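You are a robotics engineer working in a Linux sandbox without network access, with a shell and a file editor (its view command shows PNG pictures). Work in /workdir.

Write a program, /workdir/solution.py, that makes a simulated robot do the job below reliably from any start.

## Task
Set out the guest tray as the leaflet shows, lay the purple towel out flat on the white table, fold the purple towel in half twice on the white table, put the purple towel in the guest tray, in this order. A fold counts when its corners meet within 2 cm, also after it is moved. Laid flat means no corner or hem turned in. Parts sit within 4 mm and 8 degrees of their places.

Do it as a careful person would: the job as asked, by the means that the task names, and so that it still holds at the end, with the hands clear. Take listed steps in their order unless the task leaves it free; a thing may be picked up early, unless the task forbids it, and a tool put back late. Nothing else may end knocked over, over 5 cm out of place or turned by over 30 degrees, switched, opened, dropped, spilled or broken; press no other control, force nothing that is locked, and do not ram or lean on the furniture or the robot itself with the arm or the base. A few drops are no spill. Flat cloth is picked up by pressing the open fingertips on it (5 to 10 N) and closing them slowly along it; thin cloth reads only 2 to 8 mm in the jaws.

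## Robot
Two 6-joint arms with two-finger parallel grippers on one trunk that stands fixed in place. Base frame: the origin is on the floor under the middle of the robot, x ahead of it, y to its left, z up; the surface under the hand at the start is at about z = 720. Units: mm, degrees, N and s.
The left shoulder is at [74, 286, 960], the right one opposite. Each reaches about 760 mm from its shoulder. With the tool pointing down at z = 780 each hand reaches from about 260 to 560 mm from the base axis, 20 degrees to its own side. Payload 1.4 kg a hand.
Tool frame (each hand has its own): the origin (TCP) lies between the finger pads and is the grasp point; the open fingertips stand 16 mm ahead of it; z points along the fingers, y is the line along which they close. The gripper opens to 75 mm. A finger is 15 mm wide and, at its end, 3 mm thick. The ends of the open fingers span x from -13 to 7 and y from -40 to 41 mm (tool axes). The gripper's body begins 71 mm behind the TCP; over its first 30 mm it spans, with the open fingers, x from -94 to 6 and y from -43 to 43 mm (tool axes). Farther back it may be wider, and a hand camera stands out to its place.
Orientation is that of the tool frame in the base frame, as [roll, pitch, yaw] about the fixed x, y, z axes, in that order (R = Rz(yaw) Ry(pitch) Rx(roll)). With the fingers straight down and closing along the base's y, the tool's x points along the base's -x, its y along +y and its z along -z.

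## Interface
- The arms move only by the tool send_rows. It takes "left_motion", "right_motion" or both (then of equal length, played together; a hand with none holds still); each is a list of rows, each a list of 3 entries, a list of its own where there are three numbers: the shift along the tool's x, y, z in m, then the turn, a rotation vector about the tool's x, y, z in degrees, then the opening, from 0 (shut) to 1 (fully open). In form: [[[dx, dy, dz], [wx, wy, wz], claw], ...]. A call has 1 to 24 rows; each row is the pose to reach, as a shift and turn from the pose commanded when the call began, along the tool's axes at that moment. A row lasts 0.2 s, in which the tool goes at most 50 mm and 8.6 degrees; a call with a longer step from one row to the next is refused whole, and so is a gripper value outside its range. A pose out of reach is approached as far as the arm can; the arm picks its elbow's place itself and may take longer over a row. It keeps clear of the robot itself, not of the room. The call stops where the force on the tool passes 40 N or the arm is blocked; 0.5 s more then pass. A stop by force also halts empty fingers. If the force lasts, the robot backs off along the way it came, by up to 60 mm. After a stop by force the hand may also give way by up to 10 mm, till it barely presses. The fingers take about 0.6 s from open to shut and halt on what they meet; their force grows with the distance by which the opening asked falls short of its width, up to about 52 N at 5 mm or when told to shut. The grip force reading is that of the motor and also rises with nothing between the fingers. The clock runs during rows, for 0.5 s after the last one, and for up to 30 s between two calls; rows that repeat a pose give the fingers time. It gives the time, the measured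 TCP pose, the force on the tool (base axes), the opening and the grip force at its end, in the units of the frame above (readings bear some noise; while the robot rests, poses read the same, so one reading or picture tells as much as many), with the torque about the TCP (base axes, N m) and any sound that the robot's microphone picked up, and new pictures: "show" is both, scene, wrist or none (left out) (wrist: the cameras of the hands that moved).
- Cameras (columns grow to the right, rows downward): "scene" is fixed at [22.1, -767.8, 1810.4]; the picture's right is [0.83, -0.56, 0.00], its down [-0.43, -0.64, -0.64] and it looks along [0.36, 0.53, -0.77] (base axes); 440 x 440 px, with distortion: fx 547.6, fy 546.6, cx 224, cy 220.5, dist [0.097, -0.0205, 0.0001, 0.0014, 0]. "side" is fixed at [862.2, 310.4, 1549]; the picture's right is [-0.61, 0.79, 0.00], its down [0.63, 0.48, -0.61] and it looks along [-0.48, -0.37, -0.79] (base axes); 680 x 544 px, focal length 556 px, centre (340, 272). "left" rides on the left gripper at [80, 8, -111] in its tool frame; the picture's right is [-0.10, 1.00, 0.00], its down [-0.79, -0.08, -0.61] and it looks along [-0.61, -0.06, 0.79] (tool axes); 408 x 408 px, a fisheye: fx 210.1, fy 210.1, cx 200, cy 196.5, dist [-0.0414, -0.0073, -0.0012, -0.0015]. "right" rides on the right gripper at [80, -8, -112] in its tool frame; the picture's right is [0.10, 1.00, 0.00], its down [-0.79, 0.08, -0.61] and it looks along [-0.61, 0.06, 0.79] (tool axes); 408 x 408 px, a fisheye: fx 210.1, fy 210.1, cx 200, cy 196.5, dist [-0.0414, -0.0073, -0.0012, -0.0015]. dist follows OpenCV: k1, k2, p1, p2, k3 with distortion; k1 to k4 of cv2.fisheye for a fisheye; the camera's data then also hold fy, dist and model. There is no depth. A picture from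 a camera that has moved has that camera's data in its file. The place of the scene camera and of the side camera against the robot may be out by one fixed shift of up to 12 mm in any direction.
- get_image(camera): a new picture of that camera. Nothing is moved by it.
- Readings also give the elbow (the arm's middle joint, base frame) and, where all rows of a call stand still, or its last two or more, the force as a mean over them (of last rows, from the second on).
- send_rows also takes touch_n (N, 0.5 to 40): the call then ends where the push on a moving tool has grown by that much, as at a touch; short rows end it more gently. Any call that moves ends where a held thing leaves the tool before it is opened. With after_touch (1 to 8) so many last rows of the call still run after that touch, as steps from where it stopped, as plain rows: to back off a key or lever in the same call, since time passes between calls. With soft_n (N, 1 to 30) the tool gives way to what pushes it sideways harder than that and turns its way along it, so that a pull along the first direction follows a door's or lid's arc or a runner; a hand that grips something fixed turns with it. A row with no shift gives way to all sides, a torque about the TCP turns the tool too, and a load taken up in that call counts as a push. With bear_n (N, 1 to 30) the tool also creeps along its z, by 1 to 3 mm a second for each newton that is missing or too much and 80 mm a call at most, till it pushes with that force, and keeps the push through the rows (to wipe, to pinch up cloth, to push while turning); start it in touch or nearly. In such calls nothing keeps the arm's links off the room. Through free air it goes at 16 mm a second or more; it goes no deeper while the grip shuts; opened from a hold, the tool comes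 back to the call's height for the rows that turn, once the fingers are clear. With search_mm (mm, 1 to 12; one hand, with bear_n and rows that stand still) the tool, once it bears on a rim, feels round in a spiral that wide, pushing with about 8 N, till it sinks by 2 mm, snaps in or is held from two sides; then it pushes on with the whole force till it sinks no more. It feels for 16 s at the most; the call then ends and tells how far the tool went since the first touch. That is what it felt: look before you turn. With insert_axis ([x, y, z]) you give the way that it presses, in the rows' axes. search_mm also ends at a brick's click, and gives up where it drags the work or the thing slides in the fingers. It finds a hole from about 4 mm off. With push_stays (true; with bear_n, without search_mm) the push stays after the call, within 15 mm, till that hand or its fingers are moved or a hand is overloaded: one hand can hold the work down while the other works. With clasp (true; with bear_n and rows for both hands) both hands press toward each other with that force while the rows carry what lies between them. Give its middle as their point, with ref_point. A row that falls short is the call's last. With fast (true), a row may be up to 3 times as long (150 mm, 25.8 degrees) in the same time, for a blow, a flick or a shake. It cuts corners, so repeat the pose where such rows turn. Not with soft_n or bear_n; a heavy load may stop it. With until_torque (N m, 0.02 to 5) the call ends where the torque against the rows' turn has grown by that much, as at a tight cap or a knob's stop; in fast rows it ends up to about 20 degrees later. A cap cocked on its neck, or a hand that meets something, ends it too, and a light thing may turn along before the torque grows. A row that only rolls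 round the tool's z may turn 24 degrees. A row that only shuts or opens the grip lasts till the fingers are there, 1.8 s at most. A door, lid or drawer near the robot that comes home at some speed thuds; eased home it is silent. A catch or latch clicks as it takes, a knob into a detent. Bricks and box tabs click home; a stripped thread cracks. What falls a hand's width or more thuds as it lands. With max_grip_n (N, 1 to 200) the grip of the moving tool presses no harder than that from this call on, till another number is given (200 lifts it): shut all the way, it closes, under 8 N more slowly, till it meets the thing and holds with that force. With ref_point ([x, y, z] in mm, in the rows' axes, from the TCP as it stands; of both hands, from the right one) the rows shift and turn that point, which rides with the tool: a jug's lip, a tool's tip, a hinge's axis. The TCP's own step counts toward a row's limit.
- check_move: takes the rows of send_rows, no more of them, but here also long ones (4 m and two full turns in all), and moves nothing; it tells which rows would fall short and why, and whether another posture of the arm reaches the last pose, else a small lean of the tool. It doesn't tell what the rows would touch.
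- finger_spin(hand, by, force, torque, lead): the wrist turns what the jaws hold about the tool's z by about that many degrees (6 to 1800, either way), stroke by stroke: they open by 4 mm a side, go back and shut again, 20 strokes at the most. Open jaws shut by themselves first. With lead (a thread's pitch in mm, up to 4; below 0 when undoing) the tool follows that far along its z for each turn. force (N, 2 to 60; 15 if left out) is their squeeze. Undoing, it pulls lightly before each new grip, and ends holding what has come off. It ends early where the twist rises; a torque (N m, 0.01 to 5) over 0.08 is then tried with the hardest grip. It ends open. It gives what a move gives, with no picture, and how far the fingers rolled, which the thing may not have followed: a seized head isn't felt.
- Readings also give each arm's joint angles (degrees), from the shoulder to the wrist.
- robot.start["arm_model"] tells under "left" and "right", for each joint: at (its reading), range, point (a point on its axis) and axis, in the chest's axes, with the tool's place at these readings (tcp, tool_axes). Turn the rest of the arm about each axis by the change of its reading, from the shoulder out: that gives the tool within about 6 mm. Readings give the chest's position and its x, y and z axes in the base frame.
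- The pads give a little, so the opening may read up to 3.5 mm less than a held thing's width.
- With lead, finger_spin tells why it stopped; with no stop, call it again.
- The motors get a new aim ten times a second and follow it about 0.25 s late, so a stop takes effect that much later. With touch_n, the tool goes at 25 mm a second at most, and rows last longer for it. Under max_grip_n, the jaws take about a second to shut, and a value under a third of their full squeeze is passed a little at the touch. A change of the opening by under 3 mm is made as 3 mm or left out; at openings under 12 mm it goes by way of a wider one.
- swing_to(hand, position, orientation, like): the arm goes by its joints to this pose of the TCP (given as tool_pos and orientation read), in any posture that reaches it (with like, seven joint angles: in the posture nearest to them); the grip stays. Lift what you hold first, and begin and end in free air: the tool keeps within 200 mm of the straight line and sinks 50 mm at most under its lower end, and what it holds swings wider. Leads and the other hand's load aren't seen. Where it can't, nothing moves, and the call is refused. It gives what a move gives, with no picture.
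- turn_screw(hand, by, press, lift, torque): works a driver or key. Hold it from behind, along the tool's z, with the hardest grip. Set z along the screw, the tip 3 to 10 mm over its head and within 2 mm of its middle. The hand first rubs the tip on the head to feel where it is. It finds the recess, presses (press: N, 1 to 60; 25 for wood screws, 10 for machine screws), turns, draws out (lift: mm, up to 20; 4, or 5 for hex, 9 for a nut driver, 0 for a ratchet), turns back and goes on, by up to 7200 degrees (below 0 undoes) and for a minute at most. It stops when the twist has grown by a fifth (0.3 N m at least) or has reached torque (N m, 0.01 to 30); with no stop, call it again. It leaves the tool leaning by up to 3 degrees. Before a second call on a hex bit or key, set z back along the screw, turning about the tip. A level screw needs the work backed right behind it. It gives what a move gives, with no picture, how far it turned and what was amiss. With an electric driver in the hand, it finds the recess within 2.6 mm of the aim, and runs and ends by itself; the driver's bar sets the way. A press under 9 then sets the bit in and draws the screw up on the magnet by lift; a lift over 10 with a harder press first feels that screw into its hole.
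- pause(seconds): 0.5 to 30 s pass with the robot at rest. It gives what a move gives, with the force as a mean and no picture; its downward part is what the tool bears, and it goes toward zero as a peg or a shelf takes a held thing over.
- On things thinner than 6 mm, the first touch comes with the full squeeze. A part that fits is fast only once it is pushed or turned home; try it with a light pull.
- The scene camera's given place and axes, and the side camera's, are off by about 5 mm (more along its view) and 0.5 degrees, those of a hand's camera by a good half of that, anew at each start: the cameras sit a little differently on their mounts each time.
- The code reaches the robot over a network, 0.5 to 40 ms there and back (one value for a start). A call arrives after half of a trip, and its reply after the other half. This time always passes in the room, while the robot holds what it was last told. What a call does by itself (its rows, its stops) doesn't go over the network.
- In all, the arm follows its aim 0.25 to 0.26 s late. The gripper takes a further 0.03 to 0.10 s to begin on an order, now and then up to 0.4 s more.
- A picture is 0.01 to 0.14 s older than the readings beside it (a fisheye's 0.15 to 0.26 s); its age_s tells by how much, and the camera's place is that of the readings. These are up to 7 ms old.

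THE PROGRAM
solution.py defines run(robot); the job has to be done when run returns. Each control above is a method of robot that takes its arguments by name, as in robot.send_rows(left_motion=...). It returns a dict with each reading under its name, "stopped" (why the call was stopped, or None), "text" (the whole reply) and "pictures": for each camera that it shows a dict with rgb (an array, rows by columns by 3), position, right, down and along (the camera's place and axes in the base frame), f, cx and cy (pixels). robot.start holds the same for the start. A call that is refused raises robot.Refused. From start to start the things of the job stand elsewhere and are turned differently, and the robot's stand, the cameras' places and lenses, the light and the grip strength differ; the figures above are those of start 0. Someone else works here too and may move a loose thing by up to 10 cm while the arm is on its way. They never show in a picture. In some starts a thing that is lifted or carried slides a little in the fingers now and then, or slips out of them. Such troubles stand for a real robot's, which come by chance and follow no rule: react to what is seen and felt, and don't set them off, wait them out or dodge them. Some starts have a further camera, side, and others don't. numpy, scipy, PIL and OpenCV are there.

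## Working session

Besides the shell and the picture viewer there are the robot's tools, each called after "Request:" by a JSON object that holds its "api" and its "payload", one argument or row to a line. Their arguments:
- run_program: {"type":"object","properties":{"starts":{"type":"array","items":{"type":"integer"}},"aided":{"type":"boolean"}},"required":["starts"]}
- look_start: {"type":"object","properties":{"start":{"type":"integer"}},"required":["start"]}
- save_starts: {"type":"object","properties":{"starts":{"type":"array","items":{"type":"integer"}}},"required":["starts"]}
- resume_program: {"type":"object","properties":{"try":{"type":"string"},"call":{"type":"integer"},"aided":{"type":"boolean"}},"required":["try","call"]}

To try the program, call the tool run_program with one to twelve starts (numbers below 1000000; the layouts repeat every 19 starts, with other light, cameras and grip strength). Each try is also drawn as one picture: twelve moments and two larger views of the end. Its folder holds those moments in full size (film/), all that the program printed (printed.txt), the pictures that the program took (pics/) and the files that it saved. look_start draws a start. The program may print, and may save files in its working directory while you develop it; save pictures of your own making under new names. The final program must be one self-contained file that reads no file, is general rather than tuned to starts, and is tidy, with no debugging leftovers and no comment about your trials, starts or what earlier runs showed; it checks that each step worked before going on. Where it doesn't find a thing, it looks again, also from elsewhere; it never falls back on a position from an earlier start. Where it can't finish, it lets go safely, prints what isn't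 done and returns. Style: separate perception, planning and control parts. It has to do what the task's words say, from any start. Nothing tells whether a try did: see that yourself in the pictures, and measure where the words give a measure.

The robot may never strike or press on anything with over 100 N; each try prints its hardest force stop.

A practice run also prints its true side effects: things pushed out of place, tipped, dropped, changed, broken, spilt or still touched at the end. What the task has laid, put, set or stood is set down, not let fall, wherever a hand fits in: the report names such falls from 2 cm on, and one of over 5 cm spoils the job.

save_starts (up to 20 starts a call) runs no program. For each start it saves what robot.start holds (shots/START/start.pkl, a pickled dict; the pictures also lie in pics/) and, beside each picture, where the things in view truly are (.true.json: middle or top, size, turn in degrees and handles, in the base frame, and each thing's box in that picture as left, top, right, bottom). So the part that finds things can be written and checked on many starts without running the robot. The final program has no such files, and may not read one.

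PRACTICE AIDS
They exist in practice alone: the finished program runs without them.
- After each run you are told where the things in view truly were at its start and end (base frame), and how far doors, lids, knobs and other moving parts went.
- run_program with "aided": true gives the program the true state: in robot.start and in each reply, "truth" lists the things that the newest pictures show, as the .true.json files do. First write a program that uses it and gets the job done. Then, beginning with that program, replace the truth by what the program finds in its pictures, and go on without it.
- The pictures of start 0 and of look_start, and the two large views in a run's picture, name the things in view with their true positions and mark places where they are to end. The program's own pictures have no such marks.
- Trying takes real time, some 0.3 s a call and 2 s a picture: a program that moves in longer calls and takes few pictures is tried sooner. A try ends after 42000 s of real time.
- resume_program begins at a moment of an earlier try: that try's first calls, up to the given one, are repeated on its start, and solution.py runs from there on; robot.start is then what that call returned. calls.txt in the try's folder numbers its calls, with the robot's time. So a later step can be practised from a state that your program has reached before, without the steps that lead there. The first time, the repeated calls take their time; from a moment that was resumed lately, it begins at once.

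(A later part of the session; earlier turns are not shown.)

```bash
cd /workdir && cat src/j_control.py src/k_scene.py exp/dev.py
```

```text
# =============================================================================
# Control: moving the true hands through the world
# =============================================================================

MOST_ROWS = 24
JOINT_STEP = vec(7.5, 7.5, 7.5, 7.5, 7.5, 10.0)


class Trouble(Exception):
    """A step did not work."""


def in_steps(starts, waypoints, stride, swing, least=1):
    """Poses for one row each, taking several hands together in straight lines through their waypoints."""
    rows = []
    for goals in waypoints:
        steps = [start.step_to(goal) for start, goal in zip(starts, goals)]
        count = max(least, *[math.ceil(max(norm(step[:3]) / stride, norm(step[3:]) / swing)) for step in steps])
        rows += [[start.blend(goal, (k + 1) / count) for start, goal in zip(starts, goals)] for k in range(count)]
        starts = goals
    return rows


class Aim:
    """What an arm is told: the pose as its motors read it, the opening, and how hard the fingertips press down."""

    def __init__(self, pose, opening, press, slack, rows=1):
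        self.pose, self.opening, self.press, self.slack, self.rows = pose, opening, press, slack, rows


class Body:
    """The robot's controls, with its latest readings."""

    def __init__(self, robot):
        self.robot = robot
        self.left, self.right = Arm(self, "left"), Arm(self, "right")
        self.take(robot.start)

    def take(self, readings):
        self.readings = readings
        for arm in (self.left, self.right):
            arm.joints = arm.model.joints_of(readings, arm.side)
            arm.width = float(readings[arm.side + "_gripper_width"])
            arm.force = np.array(readings[arm.side + "_force"], float)

    def send(self, aims, **options):
        """Sends {arm: [aim for each row]}; gives why the call ended early, or None."""
        motions = {}
        for arm, own in aims.items():
            steps = [arm.aim.pose.inverse() @ aim.pose for aim in own]
            motions[arm.side + "_motion"] = [[(step.p / 1000).tolist(), turn_vector(step.R).tolist(),
                                              float(np.clip(aim.opening / FULL_OPENING, 0, 1))]
                                             for step, aim in zip(steps, own)]
        self.take(self.robot.send_rows(**motions, **options))
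        ended = self.readings["stopped"] or next((key for key in self.readings if "out of reach" in key), None)
        for arm, own in aims.items():
            arm.aim = own[-1]
            if ended:
                arm.aim = Aim(read_pose(self.readings, arm.side), own[-1].opening, 0.0, np.zeros(6))
        return ended

    def move(self, goals, stride=35.0, swing=7.0, rows=1, dwell=0, opening=None, press=None, **options):
        """Takes {arm: [waypoints]} together in straight lines, in at least so many rows, while the opening and
        the press change evenly to the given ones. Gives why that ended early, or None."""
        arms = list(goals)
        count = max(len(own) for own in goals.values())
        waypoints = [[own[min(k, len(own) - 1)] for own in goals.values()] for k in range(count)]
        starts = [arm.pose for arm in arms]
        path = in_steps(starts, waypoints, stride, swing)
        if len(path) < rows:
            path = [[start.blend(goal, (k + 1) / rows) for start, goal in zip(starts, waypoints[-1])] for k in range(rows)]
        ramp = np.r_[np.arange(1, len(path) + 1) / len(path), np.ones(dwell)]
        path += [path[-1]] * dwell
        wishes = {}
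        for k, arm in enumerate(arms):
            openings = arm.aim.opening + (0 if opening is None else opening - arm.aim.opening) * ramp
            presses = arm.aim.press + (0 if press is None else press - arm.aim.press) * ramp
            wishes[arm] = list(zip([poses[k] for poses in path], openings, presses))
        done, ended = 0, None
        while done < len(path) and not ended:
            aims = {arm: [arm.aim] for arm in arms}
            for together in zip(*[arm.aims_for(wishes[arm][done:done + MOST_ROWS]) for arm in arms]):
                parts = in_steps([own[-1].pose for own in aims.values()], [[aim.pose for aim in together]], 48.0, 8.4,
                                 min(max(aim.rows for aim in together), 8))
                if len(aims[arms[0]]) + len(parts) > MOST_ROWS + 1:
                    break
                for k, (own, aim) in enumerate(zip(aims.values(), together)):
                    own += [Aim(poses[k], aim.opening, aim.press, aim.slack) for poses in parts]
                done += 1
            ended = self.send({arm: own[1:] for arm, own in aims.items()}, **options)
        return ended

    def settle(self, goals, tolerance=1.0, tries=3, **options):
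        """Takes out what the soft joints leave of the way to {arm: pose}."""
        for _ in range(tries):
            off = {arm: [goal] for arm, goal in goals.items() if norm((arm.pose.p - goal.p) * vec(1, 1, 0.5)) > tolerance}
            if off:
                self.move(off, dwell=1, **options)

    def jaws(self, arms, opening, **options):
        """Takes the fingers there with the hands at rest."""
        return self.send({arm: [Aim(arm.aim.pose, opening, arm.aim.press, arm.aim.slack)] for arm in arms}, **options)

    def pause(self, seconds):
        self.take(self.robot.pause(seconds=seconds))


class Arm:
    """One arm, spoken to in poses of its true hand in the world."""

    def __init__(self, body, side):
        start = body.robot.start
        self.body, self.side = body, side
        self.model = ArmModel(start, side)
        self.given_mount = read_pose(start, side).inverse() @ camera_pose(start["pictures"][side])
        self.mount = self.given_mount
        self.mount_errors = []
        self.joints = self.width = self.force = None
        self.aim = Aim(read_pose(start, side), FULL_OPENING, 0.0, np.zeros(6))

    @property
    def pose(self):
        return self.model.true_chain(self.joints)[0]

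    @property
    def tip(self):
        return self.pose.outward(UP * FINGERTIP)

    def aims_for(self, wishes):
        """Aims that take the true hand from where it is through these (pose, opening, press).

        Each joint keeps the lead that its aim has over it now. The lead is changed by what friction
        takes where the joint turns back, and by what the joint gives under the press.
        """
        model, joints, slack = self.model, self.joints, self.aim.slack
        told = model.solve(self.aim.pose, joints, model.chain)
        lead = np.zeros(6) if told is None else told - joints - model.lead(joints, slack, self.aim.press)
        aims = []
        for pose, opening, press in wishes:
            before, joints = joints, self._joints_for(pose, joints)
            slack = np.clip(slack + (joints - before) / 0.15, -1, 1)
            told = model.chain(joints + lead + model.lead(joints, slack, press))[0]
            aims.append(Aim(told, opening, press, slack, int(np.max(np.abs(joints - before) / JOINT_STEP) + 0.9) or 1))
        return aims

    def _joints_for(self, pose, near):
        """Where the arm is too short for the pose, the hand leans outward till it gets there."""
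        outward = direction(heading(pose.p - self.model.base))
        for lean in range(0, 50, 2):
            joints = self.model.solve(Pose(pose.p, turn(vec(outward[1], -outward[0], 0) * lean) @ pose.R), near)
            if joints is not None and self.model.to_stops(joints)[2:4].min() > 1.0:
                return joints
        raise Trouble(f"the {self.side} hand can't reach {np.round(pose.p)}")

    def move(self, *waypoints, **options):
        return self.body.move({self: waypoints}, **options)

    def shift(self, shift, **options):
        return self.move(self.pose.shifted(shift), **options)

    def settle(self, goal, **options):
        self.body.settle({self: goal}, **options)

    def jaws(self, opening, **options):
        return self.body.jaws([self], opening, **options)

    def picture(self):
        picture = self.body.robot.get_image(camera=self.side)["pictures"][self.side]
        return View(picture, self.pose @ self.mount, self.mount, self.width)

    def learn_mount(self, view):
        errors = measure_mount(view, self.given_mount)
        if errors is not None:
            self.mount_errors.append(errors)
            self.mount = view.mount = self.given_mount.nudged(np.median(self.mount_errors, axis=0))


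# =============================================================================
# The job: finding the tray, and teaching each arm where it truly is
# =============================================================================


class Scene:
    """Where the tray and its board are. Every picture that shows the tray refines the model of its arm."""

    def __init__(self, body):
        self.body = body
        self.tray = self.board = None

    def look(self, arm):
        view = arm.picture()
        fit = fit_tray(view, self.tray, vec(3, 3, 3, 0.6, 0.6, 0.6), (5, 3, 2, 2))
        if fit.share < 0.4 and fit.agreeing < 150 and self._find_moved_tray(view):
            return view
        if fit.agreeing > 45 and fit.share > 0.4:
            view.camera = view.camera.nudged(fit.values)
            arm.model.learn(arm.joints, arm.mount, view.camera, fit.information)
        return view

    def _find_moved_tray(self, view):
        rough = search_tray(view, self.tray.yaw + np.arange(-30.0, 31.0, 5.0))
        if rough is None:
            return False
        fit = fit_tray(view, rough, vec(15, 15, 1, 0.2, 0.2, 4), (10, 7, 5, 3, 2, 2))
        if fit.agreeing < 150 or fit.share < 0.6:
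            return False
        tray = view.camera @ view.camera.nudged(fit.values).inverse() @ rough
        self.tray = on_floor(tray.outward(UP * TRAY_TOP), tray.yaw)
        return True

    def sight_tray(self, arm):
        """Teaches an arm that may still be far off; tells whether its picture showed the tray."""
        view = arm.picture()
        arm.learn_mount(view)
        tray = self.tray or search_tray(view)
        if tray is None:
            return False
        for start in (view.camera, match_tray_area(view, tray)):
            view.camera = start
            for reaches in ((12, 9, 7, 5, 3, 2), (4, 3, 2, 2)):
                fit = fit_tray(view, tray, vec(60, 60, 60, 10, 10, 10), reaches)
                view.camera = view.camera.nudged(fit.values)
            if fit.agreeing > 130 and fit.share > 0.55:
                if self.tray is None:
                    self.tray, self.board = tray, tray @ on_floor(BOARD_MIDDLE)
                arm.model.learn(arm.joints, arm.mount, view.camera, fit.information)
                return True
        return False

    def find_tray(self):
        left, right = self.body.left, self.body.right
        if self.sight_tray(left) or self.sight_tray(right):
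            return
        for y in (-200.0, -350.0, -80.0):
            right.move(Pose((380, y, 980), hand_axes()), dwell=2)
            if self.sight_tray(right):
                return
        raise Trouble("the tray isn't found")

    def teach(self, arm, poses):
        seen = 0
        for pose in poses:
            if arm.model.room(pose) > 5:
                arm.move(pose, dwell=2)
                seen += self.sight_tray(arm)
        if seen < 2:
            raise Trouble(f"the {arm.side} hand's camera doesn't show the tray clearly")
# ---------------------------------------------------------------- development harness
import os, pickle, builtins, traceback
np.set_printoptions(precision=1, suppress=True, linewidth=220)
START = int(os.getcwd().split('start')[-1].split('_')[0]) if 'start' in os.getcwd() else 0
VARIANT = START // 19
_out = open('out.txt', 'w') if 'runs' in os.getcwd() else None
def say(*a): builtins.print(*a, file=_out, flush=True)
def wall():
    open('.t', 'w').write('x'); return os.stat('.t').st_mtime
class Recorder:
    def __init__(s, robot):
        s.robot = robot; s.start = robot.start; s.Refused = robot.Refused; s.truth = {}; s.n = 0; s.t0 = wall(); s.f = open('log.pkl', 'wb'); s.clock = 0
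        s.keep('start', {}, robot.start)
    def keep(s, name, kw, res):
        for t in res.get('truth', []): s.truth[t['name']] = t
        s.clock = res.get('clock', s.clock)
        pickle.dump((name, kw, res), s.f); s.f.flush(); return res
    def __getattr__(s, name):
        def call(**kw):
            s.n += 1
            res = s.keep(name, kw, getattr(s.robot, name)(**kw))
            odd = [f'{k}:{str(v)[:70]}' for k, v in res.items() if ('short' in k or 'sound' in k or 'reach' in k) and v]
            if res.get('stopped') or odd: say(f'   #{s.n} t={s.clock}', (res.get('stopped') or '')[:90], odd or '')
            return res
        return call
    def mark(s, *a): say(f'#{s.n} t={s.clock:.0f} w={wall() - s.t0:.0f}', *a)
    def state(s, body, scene):
        pickle.dump(dict(n=s.n, tray=(scene.tray.p, scene.tray.R), board=(scene.board.p, scene.board.R), truth=s.truth, start={k: v for k, v in s.start.items()},
                         **{a.side: (a.aim.pose.p, a.aim.pose.R, a.aim.opening, a.aim.press, a.aim.slack, a.model.errors, a.model.sightings, a.mount.p, a.mount.R) for a in (body.left, body.right)}), open(f'state{s.n}.pkl', 'wb'))
    def towel(s, tag='', cam=None):
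        if cam: s.get_image(camera=cam)
        t = s.truth['purple towel']; C = np.array(t['own_corners'])
        s.mark('TOWEL', tag, C.astype(int).tolist(), 'sides', np.linalg.norm(C - np.roll(C, -1, 0), axis=1).astype(int), 'top', t['top_z'], 'open', t['lies_open']); return C
REC = []
def fmt(a):
    if isinstance(a, (tuple, list)) and any(isinstance(b, np.ndarray) for b in a): return ' '.join(fmt(b) for b in a) + ' |'
    return str(np.round(a).astype(int).tolist()).replace(' ', '') if isinstance(a, np.ndarray) else str(a).replace(', ', ',')
def trace(*a, truth=False):
    t = REC[0].truth.get('purple towel') if truth else None
    REC[0].mark(*[fmt(b) for b in a], *(['TRUE', fmt(np.array(t['own_corners'])), t['lies_open']] if t else []))
def begin(robot, teach=('left', 'right')):
    rec = Recorder(robot); REC[:] = [rec]; body = Body(rec); scene = Scene(body); L, R = body.left, body.right
    if rec.truth:
        t = rec.truth['bamboo guest tray']['centre']; scene.tray = on_floor(t); scene.board = scene.tray @ on_floor(BOARD_MIDDLE)
    rec.fake = getattr(type(robot), 'fake', False)
    if rec.fake: scene.sight_tray = lambda arm: True; scene.look = lambda arm: None
    scene.find_tray(); T = scene.tray.p
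    def P(x, y, z, *a): return Pose((T[0] + x, T[1] + y, z), hand_axes(*a))
    if 'left' in teach:
        scene.teach(L, [in_reach(L.model, (T[0] + x, T[1] + y, z), yaw, lean) for x, y, z, yaw, lean in ((-20, 150, 890, -70, 10), (70, 130, 860, -20, 15), (20, 110, 900, 50, 0))])
    L.move(Pose((330, max(T[1] + 450, 250), 930), hand_axes(0, 10)))
    if 'right' in teach:
        scene.teach(R, [in_reach(R.model, (T[0] + x, T[1] + y, z), yaw, lean) for x, y, z, yaw, lean in ((0, -120, 930, 0, 10), (0, -60, 880, -60, 0), (20, 0, 880, 30, 20), (-30, 130, 880, 80, 25))])
    rec.mark('taught')
    return rec, body, scene, L, R
def resumed(robot, path):
    S = pickle.load(open(path, 'rb')); now = robot.start; rec = Recorder(robot); REC[:] = [rec]; rec.start = S['start']; rec.truth = {**S['truth'], **rec.truth}; rec.fake = False
    body = Body(rec); scene = Scene(body); scene.tray = Pose(*S['tray']); scene.board = Pose(*S['board'])
    for a in (body.left, body.right):
        v = S[a.side]; a.aim = Aim(Pose(v[0], v[1]), *v[2:5]); a.model.errors, a.model.sightings, a.mount = v[5], v[6], Pose(v[7], v[8])
    body.pause(0.5)
    return rec, body, scene, body.left, body.right
def run(robot):
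    try: experiment(robot)
    except Exception: say('CRASH', *[l.split(', ', 1)[-1][:150] for l in traceback.format_exc().split('\n')[1:] if l.startswith('  File') or not l.startswith(' ')][-6:]); builtins.print('failed, see out.txt')
```

```bash
cd /workdir && cat src/a_geometry.py src/b_shapes.py src/c_camera.py src/d_tray.py
```

```text
import math

import cv2
import numpy as np
from scipy import ndimage, optimize
from scipy.spatial.transform import Rotation

# =============================================================================
# Geometry
# =============================================================================

UP = np.array([0.0, 0.0, 1.0])
FINGERS_DOWN = np.diag([-1.0, 1.0, -1.0])


def vec(*values):
    return np.array(values, float)


def norm(v):
    return float(np.linalg.norm(v))


def unit(v):
    return np.asarray(v, float) / max(norm(v), 1e-9)


def at_height(xy, z):
    return vec(xy[0], xy[1], z)


def heading(v):
    return math.degrees(math.atan2(v[1], v[0]))


def direction(degrees):
    return vec(math.cos(math.radians(degrees)), math.sin(math.radians(degrees)))


def wrap(degrees, period=360.0):
    return (degrees + period / 2) % period - period / 2


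def turn(rotation_vector):
    """Rotation matrix of a rotation vector in degrees."""
    return cv2.Rodrigues(np.radians(np.asarray(rotation_vector, float)))[0]


def turn_vector(matrix):
    return Rotation.from_matrix(matrix).as_rotvec(degrees=True)


def hand_axes(yaw=0.0, lean=0.0, towards=None):
    """Fingers down, turned by yaw, their tips then swung by lean to the heading `towards`."""
    way = direction(yaw if towards is None else towards)
    return turn(vec(way[1], -way[0], 0.0) * lean) @ turn([0, 0, yaw]) @ FINGERS_DOWN


class Pose:
    """A rigid frame: place p in mm and axes R as columns."""

    def __init__(self, p=(0.0, 0.0, 0.0), R=None):
        self.p = np.array(p, float)
        self.R = np.eye(3) if R is None else np.array(R, float)

    def __matmul__(self, other):
        return Pose(self.p + self.R @ other.p, self.R @ other.R)

    def inverse(self):
        return Pose(-self.R.T @ self.p, self.R.T)

    def outward(self, points):
        return np.asarray(points, float) @ self.R.T + self.p

    def inward(self, points):
        return (np.asarray(points, float) - self.p) @ self.R

    def shifted(self, shift):
        return Pose(self.p + shift, self.R)

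    def nudged(self, step):
        """Shifted by step[:3] and turned about its own origin by step[3:], in outer axes."""
        return Pose(self.p + step[:3], turn(step[3:]) @ self.R)

    def step_to(self, other):
        return np.r_[other.p - self.p, turn_vector(other.R @ self.R.T)]

    def blend(self, other, share):
        return self.nudged(self.step_to(other) * share)

    @property
    def yaw(self):
        return heading(self.R[:, 0])


# =============================================================================
# Known shapes (mm). The world frame is the base frame, levelled on the tray.
# =============================================================================

TABLE = 720.0
BOARD = 728.0
TRAY_FLOOR = 734.0
TRAY_TOP = 754.0

# In the tray's frame: its middle is the origin, and the towel bay is on the +y side.
TRAY_HALF = vec(134.0, 153.0)
TRAY_WALL = 6.0
DIVIDER_Y = -36.1
BOTTLE_RINGS = [vec(x, -61.5) for x in (96.0, 32.0, -32.0, -96.0)]
JAR_RING = vec(63.8, -114.1)
DISH_FRAME = vec(-64.5, -113.0)
BAY = vec(0.0, 57.0)
BOARD_MIDDLE = vec(-10.3, -77.3)
BOARD_HALF = vec(165.0, 240.0)

# In the tool frame, with y counted from a finger's pad.
FULL_OPENING = 75.0
FINGERTIP = 16.0
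FINGER_Z = vec(14.0, 6.0, -4.0, -16.0, -28.0, -40.0, -60.0)
FINGER_BACK_X = vec(-7.1, -14.5, -21.6, -29.1, -36.2, -45.0, -80.0)
FINGER_OUTER_Y = vec(-0.3, 2.3, 4.0, 6.1, 11.1, 16.1, 24.5)
FINGER_FRONT_X = 9.5
FINGER_END = vec(5.85, 1.5, FINGERTIP)

TOWEL_LENGTH = 410.0
TOWEL_WIDTH = 270.0
STRIPE_PITCH = TOWEL_LENGTH / 6
STRIPE_WIDTH = 8.0
LAYER = 4.5


# =============================================================================
# Perception: pictures and edges
# =============================================================================

WHITE = 170.0


def sample(image, pixels):
    """Bilinear values of an image at an array of (column, row) pairs."""
    flat = pixels.reshape(-1, 2).astype(np.float32)
    padded = np.zeros((-(-len(flat) // 512) * 512 or 512, 2), np.float32)
    padded[:len(flat)] = flat
    values = cv2.remap(image, padded.reshape(-1, 512, 2), None, cv2.INTER_LINEAR, borderMode=cv2.BORDER_REPLICATE)
    return values.reshape((-1,) + image.shape[2:])[:len(flat)].reshape(pixels.shape[:-1] + image.shape[2:])


def camera_pose(picture):
    left, _, right = np.linalg.svd(np.array([picture["right"], picture["down"], picture["along"]], float).T)
    return Pose(picture["position"], left @ right)


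class View:
    """A picture of a hand's fisheye camera, white-balanced on the table, with where it was taken from."""

    def __init__(self, picture, camera, mount, opening):
        self.focal = vec(picture["f"], picture.get("fy", picture["f"]))
        self.centre = vec(picture["cx"], picture["cy"])
        self.bend = np.array(picture["dist"], float)
        self.camera, self.mount, self.opening = camera, mount, opening
        raw = np.asarray(picture["rgb"], np.float32)
        self.hidden = self._behind_gripper(raw.shape[:2])
        self.rgb = raw * (WHITE / self._table_colour(raw))
        self.grey = self.rgb.mean(axis=2)
        hsv = cv2.cvtColor(cv2.GaussianBlur(self.rgb, (0, 0), 0.8), cv2.COLOR_RGB2HSV)
        self.hue, self.saturation, self.value = cv2.split(hsv)

    @property
    def hand(self):
        return self.camera @ self.mount.inverse()

    def _distorted(self, angle):
        square = np.minimum(angle * angle, 2.0)
        return 1 + square * np.polyval(self.bend[::-1], square)

    def project(self, points, camera=None):
        local = (camera or self.camera).inward(points)
        off_axis = np.hypot(local[..., 0], local[..., 1]) + 1e-9
        angle = np.arctan2(off_axis, local[..., 2])
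        return local[..., :2] * (angle * self._distorted(angle) / off_axis)[..., None] * self.focal + self.centre

    def sight(self, pixels):
        """World directions in which these pixels look."""
        flat = (np.asarray(pixels, float) - self.centre) / self.focal
        radius = np.linalg.norm(flat, axis=-1) + 1e-9
        angle = radius
        for _ in range(8):
            angle = radius / self._distorted(angle)
        local = np.concatenate([flat * (np.sin(angle) / radius)[..., None], np.cos(angle)[..., None]], axis=-1)
        return local @ self.camera.R.T

    def on_plane(self, pixels, z):
        way = self.sight(pixels)
        return self.camera.p + way * ((z - self.camera.p[2]) / np.minimum(way[..., 2], -1e-3))[..., None]

    def shows(self, pixels):
        return sample(self.hidden, pixels) < 0.1

    def coloured(self, hue, width, saturation, value=30.0):
        near = np.abs(wrap(self.hue - hue)) < width
        return (near & (self.saturation > saturation) & (self.value > value)).astype(np.float32)

    def pale(self, value=95.0):
        return ((self.saturation < 0.2) & (self.value > value)).astype(np.float32)

    def unknown(self):
        """Pixels that show the robot itself, or nothing."""
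        dark = ((self.value < 70) & (self.saturation < 0.22)).astype(np.uint8)
        return np.maximum(self.hidden, cv2.morphologyEx(dark, cv2.MORPH_OPEN, np.ones((5, 5))))

    def _behind_gripper(self, shape):
        rows, columns = np.indices(shape)
        mask = (np.hypot(columns - self.centre[0], rows - self.centre[1]) > 0.99 * self.focal[0]).astype(np.uint8)
        mask[int(self.project(vec(5.0, 0.0, -52.0), self.mount)[1]):] = 1
        for side in (1, -1):
            inner, outer, end = finger_outline(self.opening, side, FINGER_Z)
            corners = self.project(np.vstack([end, outer, inner[::-1]]), self.mount)
            cv2.fillPoly(mask, [np.round(corners).astype(np.int32)], 1)
        return cv2.dilate(mask, np.ones((5, 5)), borderValue=1).astype(np.float32)

    def _table_colour(self, raw):
        rows, columns = np.indices(raw.shape[:2])[:, ::4, ::4]
        colours = raw[::4, ::4]
        top, low = colours.max(axis=2), colours.min(axis=2)
        downward = self.sight(np.stack([columns, rows], axis=-1))[..., 2] < -0.5
        table = downward & (self.hidden[::4, ::4] == 0) & (top > 95) & (top - low < 0.25 * top)
        return np.median(colours[table], axis=0) if table.sum() > 50 else np.full(3, WHITE, np.float32)


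class Fit:
    """Fitted parameters, their information matrix, and how many of the edge points in sight agree."""

    def __init__(self, values, information, agreeing, in_sight):
        self.values, self.information = values, information
        self.agreeing = int(agreeing)
        self.share = agreeing / max(in_sight, 1)


def outward_normals(pixels, ahead):
    along = ahead - pixels
    along /= np.linalg.norm(along, axis=1)[:, None] + 1e-9
    return np.c_[along[:, 1], -along[:, 0]]


def fit_edges(edges_at, spread, reaches, start=None):
    """Moves a model till its outline lies on edges in the picture.

    edges_at(values) gives (trace, normals, in_sight, rate): trace(values) are the outline's pixels, and
    rate(spots) tells how much each spot along each normal looks like that edge. The values are expected
    within `spread` of zero; `reaches` are the search lengths in pixels, round by round.
    """
    values = np.zeros(len(spread)) if start is None else np.array(start, float)
    prior = np.diag(1.0 / np.asarray(spread, float) ** 2)
    for reach in reaches:
        trace, normals, in_sight, rate = edges_at(values)
        pixels = trace(values)
        offsets = np.linspace(-reach, reach, 2 * min(int(4 * reach), 20) + 1)
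        rating = rate(pixels[:, None] + normals[:, None] * offsets[None, :, None])
        if reach > 3:
            rating = rating * np.exp(-0.35 * (offsets / reach) ** 2)
        best = rating.argmax(axis=1)
        found = in_sight & (rating.max(axis=1) > 0) & (best > 0) & (best < len(offsets) - 1)
        slopes = np.stack([np.sum((trace(values + 0.1 * axis) - pixels) * normals, axis=1) / 0.1
                           for axis in np.eye(len(values))], axis=1)[found]
        misses = offsets[best][found]
        step = np.zeros(len(values))
        for scale in (reach, reach / 2, reach / 4, reach / 4):
            weights = 1 / (1 + ((misses - slopes @ step) / scale) ** 2) ** 2
            information = slopes.T @ (slopes * weights[:, None])
            step = np.linalg.solve(information + prior, slopes.T @ (weights * misses) - prior @ values)
        values = values + step
    return Fit(values, information, np.sum(np.abs(misses - slopes @ step) < 0.8), in_sight.sum())


def finger_outline(opening, side, heights):
    """Inner edge, outer edge and end of one finger as its own camera sees it, in the tool frame."""
    pad, same = opening / 2, np.ones(len(heights))
    inner = np.c_[np.interp(-heights, -FINGER_Z, FINGER_BACK_X), same * side * (pad + 0.6), heights]
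    outer = np.c_[same * FINGER_FRONT_X, side * (pad + np.interp(-heights, -FINGER_Z, FINGER_OUTER_Y)), heights]
    return inner, outer, (FINGER_END + vec(0, pad, 0)) * vec(1, side, 1)


def measure_mount(view, given):
    """Where the camera sits on its hand, from the outline of the open fingers; None if that isn't clear."""
    heights = np.arange(11.0, -40.0, -2.0)
    points, ahead = [], []
    for side in (1, -1):
        inner, outer, end = finger_outline(view.opening, side, heights)
        inner_ahead = finger_outline(view.opening, side, heights + 0.5 * side)[0]
        outer_ahead = finger_outline(view.opening, side, heights - 0.5 * side)[1]
        points += [inner, outer, [end] * 4]
        ahead += [inner_ahead, outer_ahead, [end + vec(0, 0.5, 0)] * 4]
    points, ahead = np.vstack(points), np.vstack(ahead)

    def edges_at(values):
        normals = outward_normals(view.project(points, given.nudged(values)), view.project(ahead, given.nudged(values)))

        def rate(spots):
            step = sample(view.grey, spots + normals[:, None]) - sample(view.grey, spots - normals[:, None])
            finger = sample(view.value, spots - 2.5 * normals[:, None]) < 85
            return (step - 8) * finger

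        return lambda v: view.project(points, given.nudged(v)), normals, np.ones(len(points), bool), rate

    fit = fit_edges(edges_at, vec(4, 4, 4, 0.3, 0.3, 0.3), (12, 8, 5, 3, 2, 2))
    return fit.values if fit.share > 0.6 else None


# =============================================================================
# Perception: the tray
# =============================================================================


def on_floor(xy, yaw=0.0, z=0.0):
    return Pose(at_height(xy, z), turn([0, 0, yaw]))


def bamboo(view):
    return view.coloured(33, 15, 0.36, 45)


def tray_ridges():
    """Points on the tops of the tray's walls and rings, with the way across and the half width there."""
    ridges = []
    x, y = TRAY_HALF - TRAY_WALL / 2
    for first, last in (((-x, -y), (-x, y)), ((x, -y), (x, y)), ((-x, -y), (x, -y)), ((-x, y), (x, y)),
                        ((-x, DIVIDER_Y), (x, DIVIDER_Y))):
        along = unit(np.subtract(last, first))
        for length in np.arange(8.0, norm(np.subtract(last, first)) - 6, 6.0):
            ridges.append([*(first + along * length), TRAY_TOP, along[1], -along[0], 0, TRAY_WALL / 2])
    for middle, radius, top in [(ring, 17.9, 748.0) for ring in BOTTLE_RINGS] + [(JAR_RING, 26.7, 746.2)]:
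        for angle in range(0, 360, 12):
            ridges.append([*(middle + direction(angle) * radius), top, *direction(angle), 0, 1.5])
    ridges = np.array(ridges)
    return ridges[:, :3], ridges[:, 3:6], ridges[:, 6]


RIDGES = tray_ridges()


def fit_tray(view, tray, spread, reaches):
    """The shift and turn of the camera that lays the tray's ridges on those in the picture."""
    points, across, half_widths = tray.outward(RIDGES[0]), RIDGES[1] @ tray.R.T, RIDGES[2]
    warmth = view.rgb[..., 0] - 0.7 * view.rgb[..., 2]
    wood = bamboo(view)

    def edges_at(values):
        camera = view.camera.nudged(values)
        pixels = view.project(points, camera)
        normals = outward_normals(pixels, view.project(points + np.cross(across, UP), camera))
        along = np.c_[-normals[:, 1], normals[:, 0]]
        scale = np.abs(np.sum((view.project(points + across, camera) - pixels) * normals, axis=1))
        half = np.maximum(half_widths * scale, 0.9)

        def rate(spots):
            def level(offset):
                return sum(sample(warmth, spots + (normals * offset[:, None] + along * k)[:, None]) for k in (-1, 0, 1)) / 3

            flanks = [np.maximum(level(side * (half - 0.8)) - level(side * (half + 0.9)) + 3, 0) for side in (1, -1)]
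            ridge = 2 * np.sqrt(flanks[0] * flanks[1]) - 11
            return np.minimum(ridge, 55) * (sample(wood, spots) > 0.3) * view.shows(spots)

        return lambda v: view.project(points, view.camera.nudged(v)), normals, view.shows(pixels), rate

    return fit_edges(edges_at, spread, reaches)


def search_tray(view, yaws=(0.0,)):
    """Rough pose of the tray: the best match of its shape in a map of what is bamboo; None if there is none."""
    cell = 6.0
    xs, ys = np.arange(0.0, 900.0, cell), np.arange(-750.0, 450.0, cell)
    grid = np.stack(np.meshgrid(xs, ys, [TRAY_TOP - 8], indexing="ij"), axis=-1)[:, :, 0]
    pixels = view.project(grid)
    evidence = (2 * sample(bamboo(view), pixels) - 1) * (1 - sample(view.unknown(), pixels))
    around = np.stack(np.meshgrid(*[np.arange(-40, 41) * cell] * 2, [0.0], indexing="ij"), axis=-1)[:, :, 0]
    best, pose = 0.3, None
    for yaw in yaws:
        outside = (np.abs(on_floor((0, 0), yaw).inward(around)[..., :2]) - TRAY_HALF).max(axis=-1)
        shape = np.where(outside < 0, 1.0, np.where(outside < 30, -1.0, 0.0)).astype(np.float32)
        match = cv2.filter2D(evidence, -1, shape / np.abs(shape).sum(), borderType=cv2.BORDER_CONSTANT)
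        i, j = np.unravel_index(match.argmax(), match.shape)
        if match[i, j] > best:
            best, pose = match[i, j], on_floor((xs[i], ys[j]), yaw)
    return pose


def match_tray_area(view, tray):
    """The camera's pose that lays the tray's area on the bamboo in the picture, good to a few pixels."""
    flat = np.stack(np.meshgrid(np.arange(-175.0, 180, 10), np.arange(-195.0, 200, 10)), axis=-1).reshape(-1, 2)
    inside = np.all(np.abs(flat) < TRAY_HALF + 2, axis=1)
    points = tray.outward(np.c_[flat, np.full(len(flat), TRAY_TOP - 4)])
    known = 1 - view.unknown()
    values = np.zeros(6)
    for blur in (8.0, 4.0, 2.0):
        wood = cv2.GaussianBlur(bamboo(view) * known, (0, 0), blur) / (cv2.GaussianBlur(known, (0, 0), blur) + 1e-3)
        seen = sample(known, view.project(points, view.camera.nudged(values))) > 0.9

        def misses(v):
            return np.r_[sample(wood, view.project(points[seen], view.camera.nudged(v))) - inside[seen],
                         v / vec(25, 25, 10, 5, 5, 5)]

        for _ in range(5):
            slopes = np.stack([(misses(values + e) - misses(values - e)) / (2 * e.sum())
                               for e in np.diag([2, 2, 2, 0.5, 0.5, 0.5])], axis=1)
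            values = values - np.linalg.solve(slopes.T @ slopes, slopes.T @ misses(values))
    return view.camera.nudged(values)
```

```bash
cd /workdir && cat src/f_towel.py src/g_kinematics.py; cat t42.py; cat dry.py
```

```text
# =============================================================================
# Perception: the towel
# =============================================================================

CLOTH_RIM = 2.5
HEM_BAND = 7.5


def left_of(way):
    return vec(-way[1], way[0])


class Line:
    """A line on the table through `point`; `normal` points off the cloth."""

    def __init__(self, point, normal):
        self.point, self.normal = np.array(point[:2], float), unit(normal)

    def beyond(self, point):
        return float((point[:2] - self.point) @ self.normal)

    def moved(self, distance):
        return Line(self.point + self.normal * distance, self.normal)

    def foot(self, point):
        return point[:2] - self.normal * self.beyond(point)

    def meet(self, other):
        return np.linalg.solve([self.normal, other.normal], [self.normal @ self.point, other.normal @ other.point])


class ClothSight:
    """What a few pictures show of the purple cloth, asked for by places in the world."""

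    def __init__(self, *views):
        self.views = views
        self.layers = []
        for view in views:
            purple = np.clip(view.saturation / 0.3 - 0.5, 0, 1) * view.coloured(268, 27, 0.0, 25)
            self.layers.append(np.dstack([purple, view.unknown()]).astype(np.float32))

    def purple(self, places, z):
        """From 0 to 1 at each place, as the nearest camera that sees it has it; nan where none does."""
        points = np.concatenate([places, np.full(places.shape[:-1] + (1,), z)], axis=-1)
        result, nearest = np.full(places.shape[:-1], np.nan), np.full(places.shape[:-1], np.inf)
        for view, layers in zip(self.views, self.layers):
            values = sample(layers, view.project(points))
            distance = np.linalg.norm(points - view.camera.p, axis=-1)
            better = (values[..., 1] < 0.1) & (distance < nearest)
            result[better], nearest[better] = values[..., 0][better], distance[better]
        return result

    def border(self, middle, normal, length, z, reach=20.0, outermost=False):
        """The line near `middle` where the purple ends toward `normal`; None if it isn't seen."""
        along, offsets = np.arange(-length / 2, length / 2 + 1, 3.0), np.arange(-reach - 10, reach + 4, 0.5)
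        side = left_of(normal)
        profiles = self.purple(middle + along[:, None, None] * side + offsets[None, :, None] * normal, z)
        found = []
        for place, profile in zip(along, profiles):
            ends = [k for k in np.flatnonzero((profile[:-1] > 0.5) & (profile[1:] <= 0.5))
                    if 20 <= k < len(offsets) - 6 and (profile[k - 20:k] > 0.5).all() and (profile[k + 1:k + 6] <= 0.5).all()]
            if ends:
                found.append((place, offsets[ends].max() if outermost else min(offsets[ends], key=abs)))
        if len(found) < 5:
            return None
        places, shifts = np.array(found).T
        weights = (np.abs(shifts - np.median(shifts)) < 4 + 0.1 * length) * 1.0
        design = np.c_[np.ones(len(places)), places]
        for scale in (6.0, 3.0, 2.0, 2.0):
            shift, slope = np.linalg.solve(design.T @ (design * weights[:, None]) + np.diag([1e-6, 150.0]),
                                           design.T @ (weights * shifts))
            weights = 1 / (1 + ((shifts - shift - slope * places) / scale) ** 2) ** 2
        if weights.sum() < 3.5:
            return None
        return Line(middle + normal * (shift + 0.25), normal - slope * side)

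    def edge(self, middle, normal, length, z, reach=20.0, hem=False):
        """An outer edge of the cloth. At a hem a white band lies beyond the purple."""
        line = self.border(middle, normal, length, z, reach, outermost=not hem)
        return line and line.moved(HEM_BAND if hem else -CLOTH_RIM)

    def stripe(self, middle, normal, length, z, reach=28.0):
        near = self.border(middle - normal * STRIPE_WIDTH / 2, normal, length, z, reach)
        far = near and self.border(near.point + near.normal * STRIPE_WIDTH, -near.normal, length, z, 7.0)
        return far and Line((near.point + far.point) / 2, near.normal - far.normal)

    def corner(self, guess, way, side, z, reach, hems):
        """The edges that face `way` and `side` and meet near the guess; None unless both are seen."""
        lines = [Line(guess, way), Line(guess, side)]
        for search in (reach, 8.0):
            for k in (1, 0):
                own, other = lines[k], lines[1 - k]
                middle = own.foot(own.meet(other) - other.normal * 45)
                lines[k] = self.edge(middle, own.normal, 66.0, z, search, hems[k])
                if lines[k] is None:
                    return None
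        return lines


class Outline:
    """The towel as it lies: its corners far right, far left, near left and near right, and the area it covers.

    `hems` tells whether the stripes run along its far edge, and whether along its right one.
    """

    def __init__(self, corners, area, hems):
        self.corners, self.area, self.hems = np.array(corners), area, hems
        self.far_right, self.far_left, self.near_left, self.near_right = self.corners
        self.middle = self.corners.mean(axis=0)
        self.ahead = unit(self.far_right + self.far_left - self.near_left - self.near_right)
        self.left = left_of(self.ahead)
        self.half = vec(self.ahead @ (self.far_right + self.far_left - 2 * self.middle),
                        self.left @ (self.far_left + self.near_left - 2 * self.middle)) / 2
        self.lengths = vec(norm(self.far_right - self.near_right), norm(self.far_left - self.near_left))
        self.widths = vec(norm(self.near_left - self.near_right), norm(self.far_left - self.far_right))


def find_towel(sight, z, near_corner, far_corner):
    """The outline of the largest piece of purple cloth between these bounds; None unless it is seen well."""
    cell = 2.0
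    places = np.stack(np.meshgrid(*[np.arange(low, high, cell) for low, high in zip(near_corner, far_corner)],
                                  indexing="ij"), axis=-1)
    purple = sight.purple(places, z)
    cloth = cv2.morphologyEx((purple > 0.5).astype(np.uint8), cv2.MORPH_OPEN, np.ones((3, 3)))
    cloth = ndimage.binary_fill_holes(cv2.morphologyEx(cloth, cv2.MORPH_CLOSE, np.ones((11, 11)), borderValue=0))
    labels, count = ndimage.label(cloth)
    if count == 0:
        return None
    cloth = labels == 1 + np.argmax(np.bincount(labels.ravel())[1:])
    around = ndimage.binary_dilation(cloth, iterations=3) & ~cloth
    if cloth.sum() * cell ** 2 < 12000 or np.isnan(purple[around]).mean() > 0.25:
        return None
    slopes = np.array(np.gradient(cv2.GaussianBlur(np.nan_to_num(purple, nan=1.0), (0, 0), 1.5)))
    across_stripes = np.sum((slopes[0] + 1j * slopes[1])[ndimage.binary_erosion(cloth, iterations=6)] ** 2)
    grain = np.angle(across_stripes, deg=True) / 2
    ahead, hems = direction(wrap(grain, 90.0)), (abs(grain) < 45, abs(grain) >= 45)
    points, corners = places[cloth], []
    for end, flank in ((1, -1), (1, 1), (-1, 1), (-1, -1)):
        way, side = ahead * end, left_of(ahead) * flank
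        rough = points[np.argmax(points @ (way + side))]
        lines = sight.corner(rough, way, side, z, 14.0, hems)
        fine = rough if lines is None else lines[0].meet(lines[1])
        corners.append(fine if norm(fine - rough) < 14 else rough)
    return Outline(corners, cloth.sum() * cell ** 2, hems)


# =============================================================================
# The arm's model: kinematics, and how far the true hand is from the read one
# =============================================================================


def read_pose(readings, side):
    axes = Rotation.from_euler("xyz", readings[side + "_orientation"], degrees=True).as_matrix()
    return Pose(readings[side + "_tool_pos"], axes)


class ArmModel:
    """An arm's chain with its errors: joint offsets, sag under its weight, and shifts at the base and the hand."""

    SPREAD = np.r_[[5.0], [3.0] * 5, [0.7] * 3, [15.0] * 3, [4.0] * 3, [1.0] * 3]
    USUAL = np.r_[np.zeros(6), 1.0, -1.3, 1.3, np.zeros(9)]
    UNEXPLAINED = np.diag(vec(0.6, 0.6, 0.6, 0.12, 0.12, 0.12) ** 2)
    FRICTION_LAG = vec(0.16, 0.43, 0.33, 0.16, 0.2, 0.27)
    # The readings are unreliable near a straight elbow and near the stop of the wrist's pitch.
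    KEEP_OFF = np.array([[0, 0], [0, 0], [39, 0], [0, -6], [0, 0], [0, 0]])
    STIFFNESS = vec(80.0, 70.0, 80.0, 22.0, 16.0, 16.0)

    def __init__(self, start, side):
        model = start["arm_model"][side]
        self.moving = [i for i, axis in enumerate(model["axis"]) if norm(axis) > 0.5]
        self.zero = np.array(model["at"])[self.moving]
        self.limits = np.array(model["range"])[self.moving] + self.KEEP_OFF
        self.points = np.array(model["point"])[self.moving]
        self.axes = np.array([unit(model["axis"][i]) for i in self.moving])
        self.chest = Pose(start["chest position"], np.array(start["chest axes"]).T)
        self.tool = Pose(model["tcp"], Rotation.from_matrix(np.array(model["tool_axes"]).T).as_matrix())
        self.errors = self.USUAL.copy()
        self.sightings = []

    @property
    def base(self):
        return self.chest.outward(self.points[0])

    def chain(self, joints):
        """The read pose of the hand, and a point on each joint's axis with that axis."""
        frame, points, axes = self.chest, [], []
        for point, axis, angle in zip(self.points, self.axes, joints - self.zero):
            points.append(frame.outward(point))
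            axes.append(frame.R @ axis)
            rotation = turn(axis * angle)
            frame = frame @ Pose(point - rotation @ point, rotation)
        return frame @ self.tool, np.array(points), np.array(axes)

    def true_chain(self, joints, errors=None):
        errors = self.errors if errors is None else errors
        hand, points, axes = self.chain(joints)
        levers = np.array([points[4], points[4], hand.p]) - points[1:4]
        weight = (axes[1:4, 1] * levers[:, 0] - axes[1:4, 0] * levers[:, 1]) / 300.0
        hand, points, axes = self.chain(joints + errors[:6] + np.r_[0, weight * errors[6:9], 0, 0])
        return hand.shifted(errors[9:12]) @ Pose(errors[12:15], turn(errors[15:])), points + errors[9:12], axes

    def lead(self, joints, slack, press):
        """Degrees by which the aim must be ahead of each joint, against its friction and to press down."""
        hand, points, axes = self.chain(joints)
        torques = -press * np.cross(axes, hand.outward(UP * FINGERTIP) - points)[:, 2] / 1000
        return self.FRICTION_LAG * slack + np.degrees(torques / self.STIFFNESS)

    def solve(self, target, joints, chain=None):
        """Joint angles near the given ones that put the hand at the target; None if there are none."""
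        for _ in range(25):
            hand, points, axes = (chain or self.true_chain)(joints)
            miss = hand.step_to(target)
            if norm(miss) < 0.03:
                return joints
            slopes = np.vstack([np.radians(np.cross(axes, hand.p - points)).T, axes.T])
            step = np.linalg.solve(slopes.T @ slopes + 1e-3 * np.eye(6), slopes.T @ miss)
            joints = joints + step * min(1.0, 25.0 / np.abs(step).max())
        return None

    def room(self, target):
        """Degrees that the tightest joint has left with the hand at the target; negative if out of reach."""
        outward = heading(target.p - self.base)
        sense = self.axes[0, 2]
        rest = self.zero[0] + sense * wrap(outward - heading(self.tool.p - self.points[0]))
        roll = self.zero[5] + np.sign(self.axes[5, 2]) * wrap(
            heading(target.R[:, 1]) - heading(self.tool.R[:, 1]) - sense * (rest - self.zero[0]))
        joints = self.solve(target, vec(rest, 35.0, 90.0, 45.0, 90.0, roll))
        if joints is None:
            return -1.0
        return self.to_stops(joints).min()

    def to_stops(self, joints):
        """Degrees that each joint has left, whether it is where it reads or where it seems to be."""
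        both = np.array([joints, joints + self.errors[:6]])
        return np.minimum(both - self.limits[:, 0], self.limits[:, 1] - both).min(axis=0)

    def joints_of(self, readings, side):
        """Joint angles that agree with the finer reading of the tool's pose."""
        rough = np.array(readings[side + "_joint angles"], float)[self.moving]
        fine = self.solve(read_pose(readings, side), rough, self.chain)
        return rough if fine is None else fine

    def learn(self, joints, mount, camera, information):
        """Takes in one measured camera pose and fits the errors to all that were measured."""
        covariance = 0.5 * np.linalg.inv(information + 1e-5 * np.eye(6)) + self.UNEXPLAINED
        weight = np.linalg.cholesky(np.linalg.inv(covariance)).T

        def miss(errors):
            return (self.true_chain(joints, errors)[0] @ mount).step_to(camera)

        steps = 0.05 * np.eye(len(self.errors))
        for _ in range(3):
            here = miss(self.errors)
            slopes = np.stack([(here - miss(self.errors + step)) / 0.05 for step in steps], axis=1)
            newest = (weight @ slopes, weight @ (here + slopes @ self.errors))
            rows = np.vstack([s[0] for s in self.sightings + [newest]] + [np.diag(1 / self.SPREAD)])
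            sides = np.concatenate([s[1] for s in self.sightings + [newest]] + [self.USUAL / self.SPREAD])
            self.errors = np.linalg.lstsq(rows, sides, rcond=None)[0]
        self.sightings.append(newest)
import sys,re,glob,numpy as np
def f(D): return str(np.round(D).astype(int).tolist()).replace(' ','').replace('],[','|').replace('[[','[').replace(']]',']')
rows=[]
for fn in glob.glob(f'runs/{sys.argv[1]}_start*/out.txt'):
    o=[];W=[]
    for l in open(fn):
        if l.startswith('variant'): o+=[l[8:].split('yb')[0].replace(' ',''),fn.split('start')[1][:-8].rjust(2)]
        if 'CRASH' in l: o.append(l[-90:].strip())
        if ' pinched ' in l: W.append('/'.join(re.findall(r'\] (\S+) \|',l)))
        m=re.search(r'TOWEL (\w+) (\[\[.*?\]\])',l)
        if not m: continue
        C=np.array(eval(m[2]),float);top=re.search(r'top (\d+)',l)[1]
        if m[1] in('FOLD1','TURNED'):
            v=(C[1]-C[0])[:2];v/=np.linalg.norm(v);M=np.array([[v[1],-v[0],0],[v[0],v[1],0],[0,0,1]]).T
            o.append(m[1][0]+f(np.array([C[2]-C[1],C[3]-C[0]])@M)+top)
        if m[1] in('FOLD2','END','AGAIN','FIXED'):
            D=C-C[1]
            if m[1]=='FOLD2': D=np.c_[-D[:,1],D[:,0],D[:,2]]
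            else: D=np.c_[-D[:,0],-D[:,1],D[:,2]]
            H=np.linalg.norm(D[:,None,:2]-D[None,:,:2],axis=2)
            o.append(m[1][0]+f(D[[2,3,0]])+f'={H.max():.0f}')
    rows.append(' '.join(o+['w']+W))
print('(u hemward, v outward, z)');print(*sorted(rows),sep='\n')
"""kinematic dry run: python dry.py start [start...]"""
import sys,os,json,glob,pickle,runpy
from lib import *
class Refused(Exception): pass
class Fake:
    Refused=Refused;fake=True
    def __init__(s,k):
        s.start=pickle.load(open(f'/workdir/shots/{k%19}/start.pkl','rb'));T={}
        for f in glob.glob(f'/workdir/shots/{k%19}/pics/*.true.json'):
            for t in json.load(open(f))['things']: T[t['name']]=t
        s.start['truth']=list(T.values());s.start['stopped']=None;s.r={k:v for k,v in s.start.items() if k!='truth'};s.m={h:ArmModel(s.start,h) for h in('left','right')}
    def send_rows(s,**kw):
        r=dict(s.r);n=0
        for h in s.m:
            rows=kw.get(h+'_motion')
            if not rows: continue
            n=len(rows);assert n<=24
            p0=read_pose(r,h);last=Pose();q=s.m[h].joints_of(r,h)
            for d,w,g in rows:
                P=Pose(np.array(d)*1000,turn(w));st=last.step_to(P);assert norm(st[:3])<50 and norm(st[3:])<8.6,st;last=P
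                qq=q;q=s.m[h].solve(p0@P,q,s.m[h].chain);assert q is not None,(h,qq,(p0@P).p,d);lim=s.m[h].limits
                if (q<lim[:,0]+2).any() or (q>lim[:,1]-2).any(): s.limit(h,q,(p0@P).p)
            P=p0@P;r[h+'_tool_pos']=P.p;r[h+'_orientation']=Rotation.from_matrix(P.R).as_euler('xyz',degrees=True);r[h+'_joint angles']=np.insert(q,2,0);r[h+'_gripper_width']=max(g*75,4.)
        r['clock']+=n*.2+.5;s.r=r;return r
    def limit(s,h,q,p):
        if s.r['clock']!=getattr(s,'lc',-1) and getattr(s,'nl',0)<3: print('   LIMIT',round(s.r['clock']),h,q.round(),p.round());s.nl=getattr(s,'nl',0)+1
        s.lc=s.r['clock']
    def pause(s,seconds): return s.r
    def get_image(s,camera): return {'pictures':{camera:s.start['pictures'][camera]}}
for k in map(int,sys.argv[1:]):
    d=f'/workdir/tmp/dry_start{k}';os.makedirs(d,exist_ok=True);os.chdir(d);print('=====',k)
    runpy.run_path('/workdir/solution.py')['run'](Fake(k))
```

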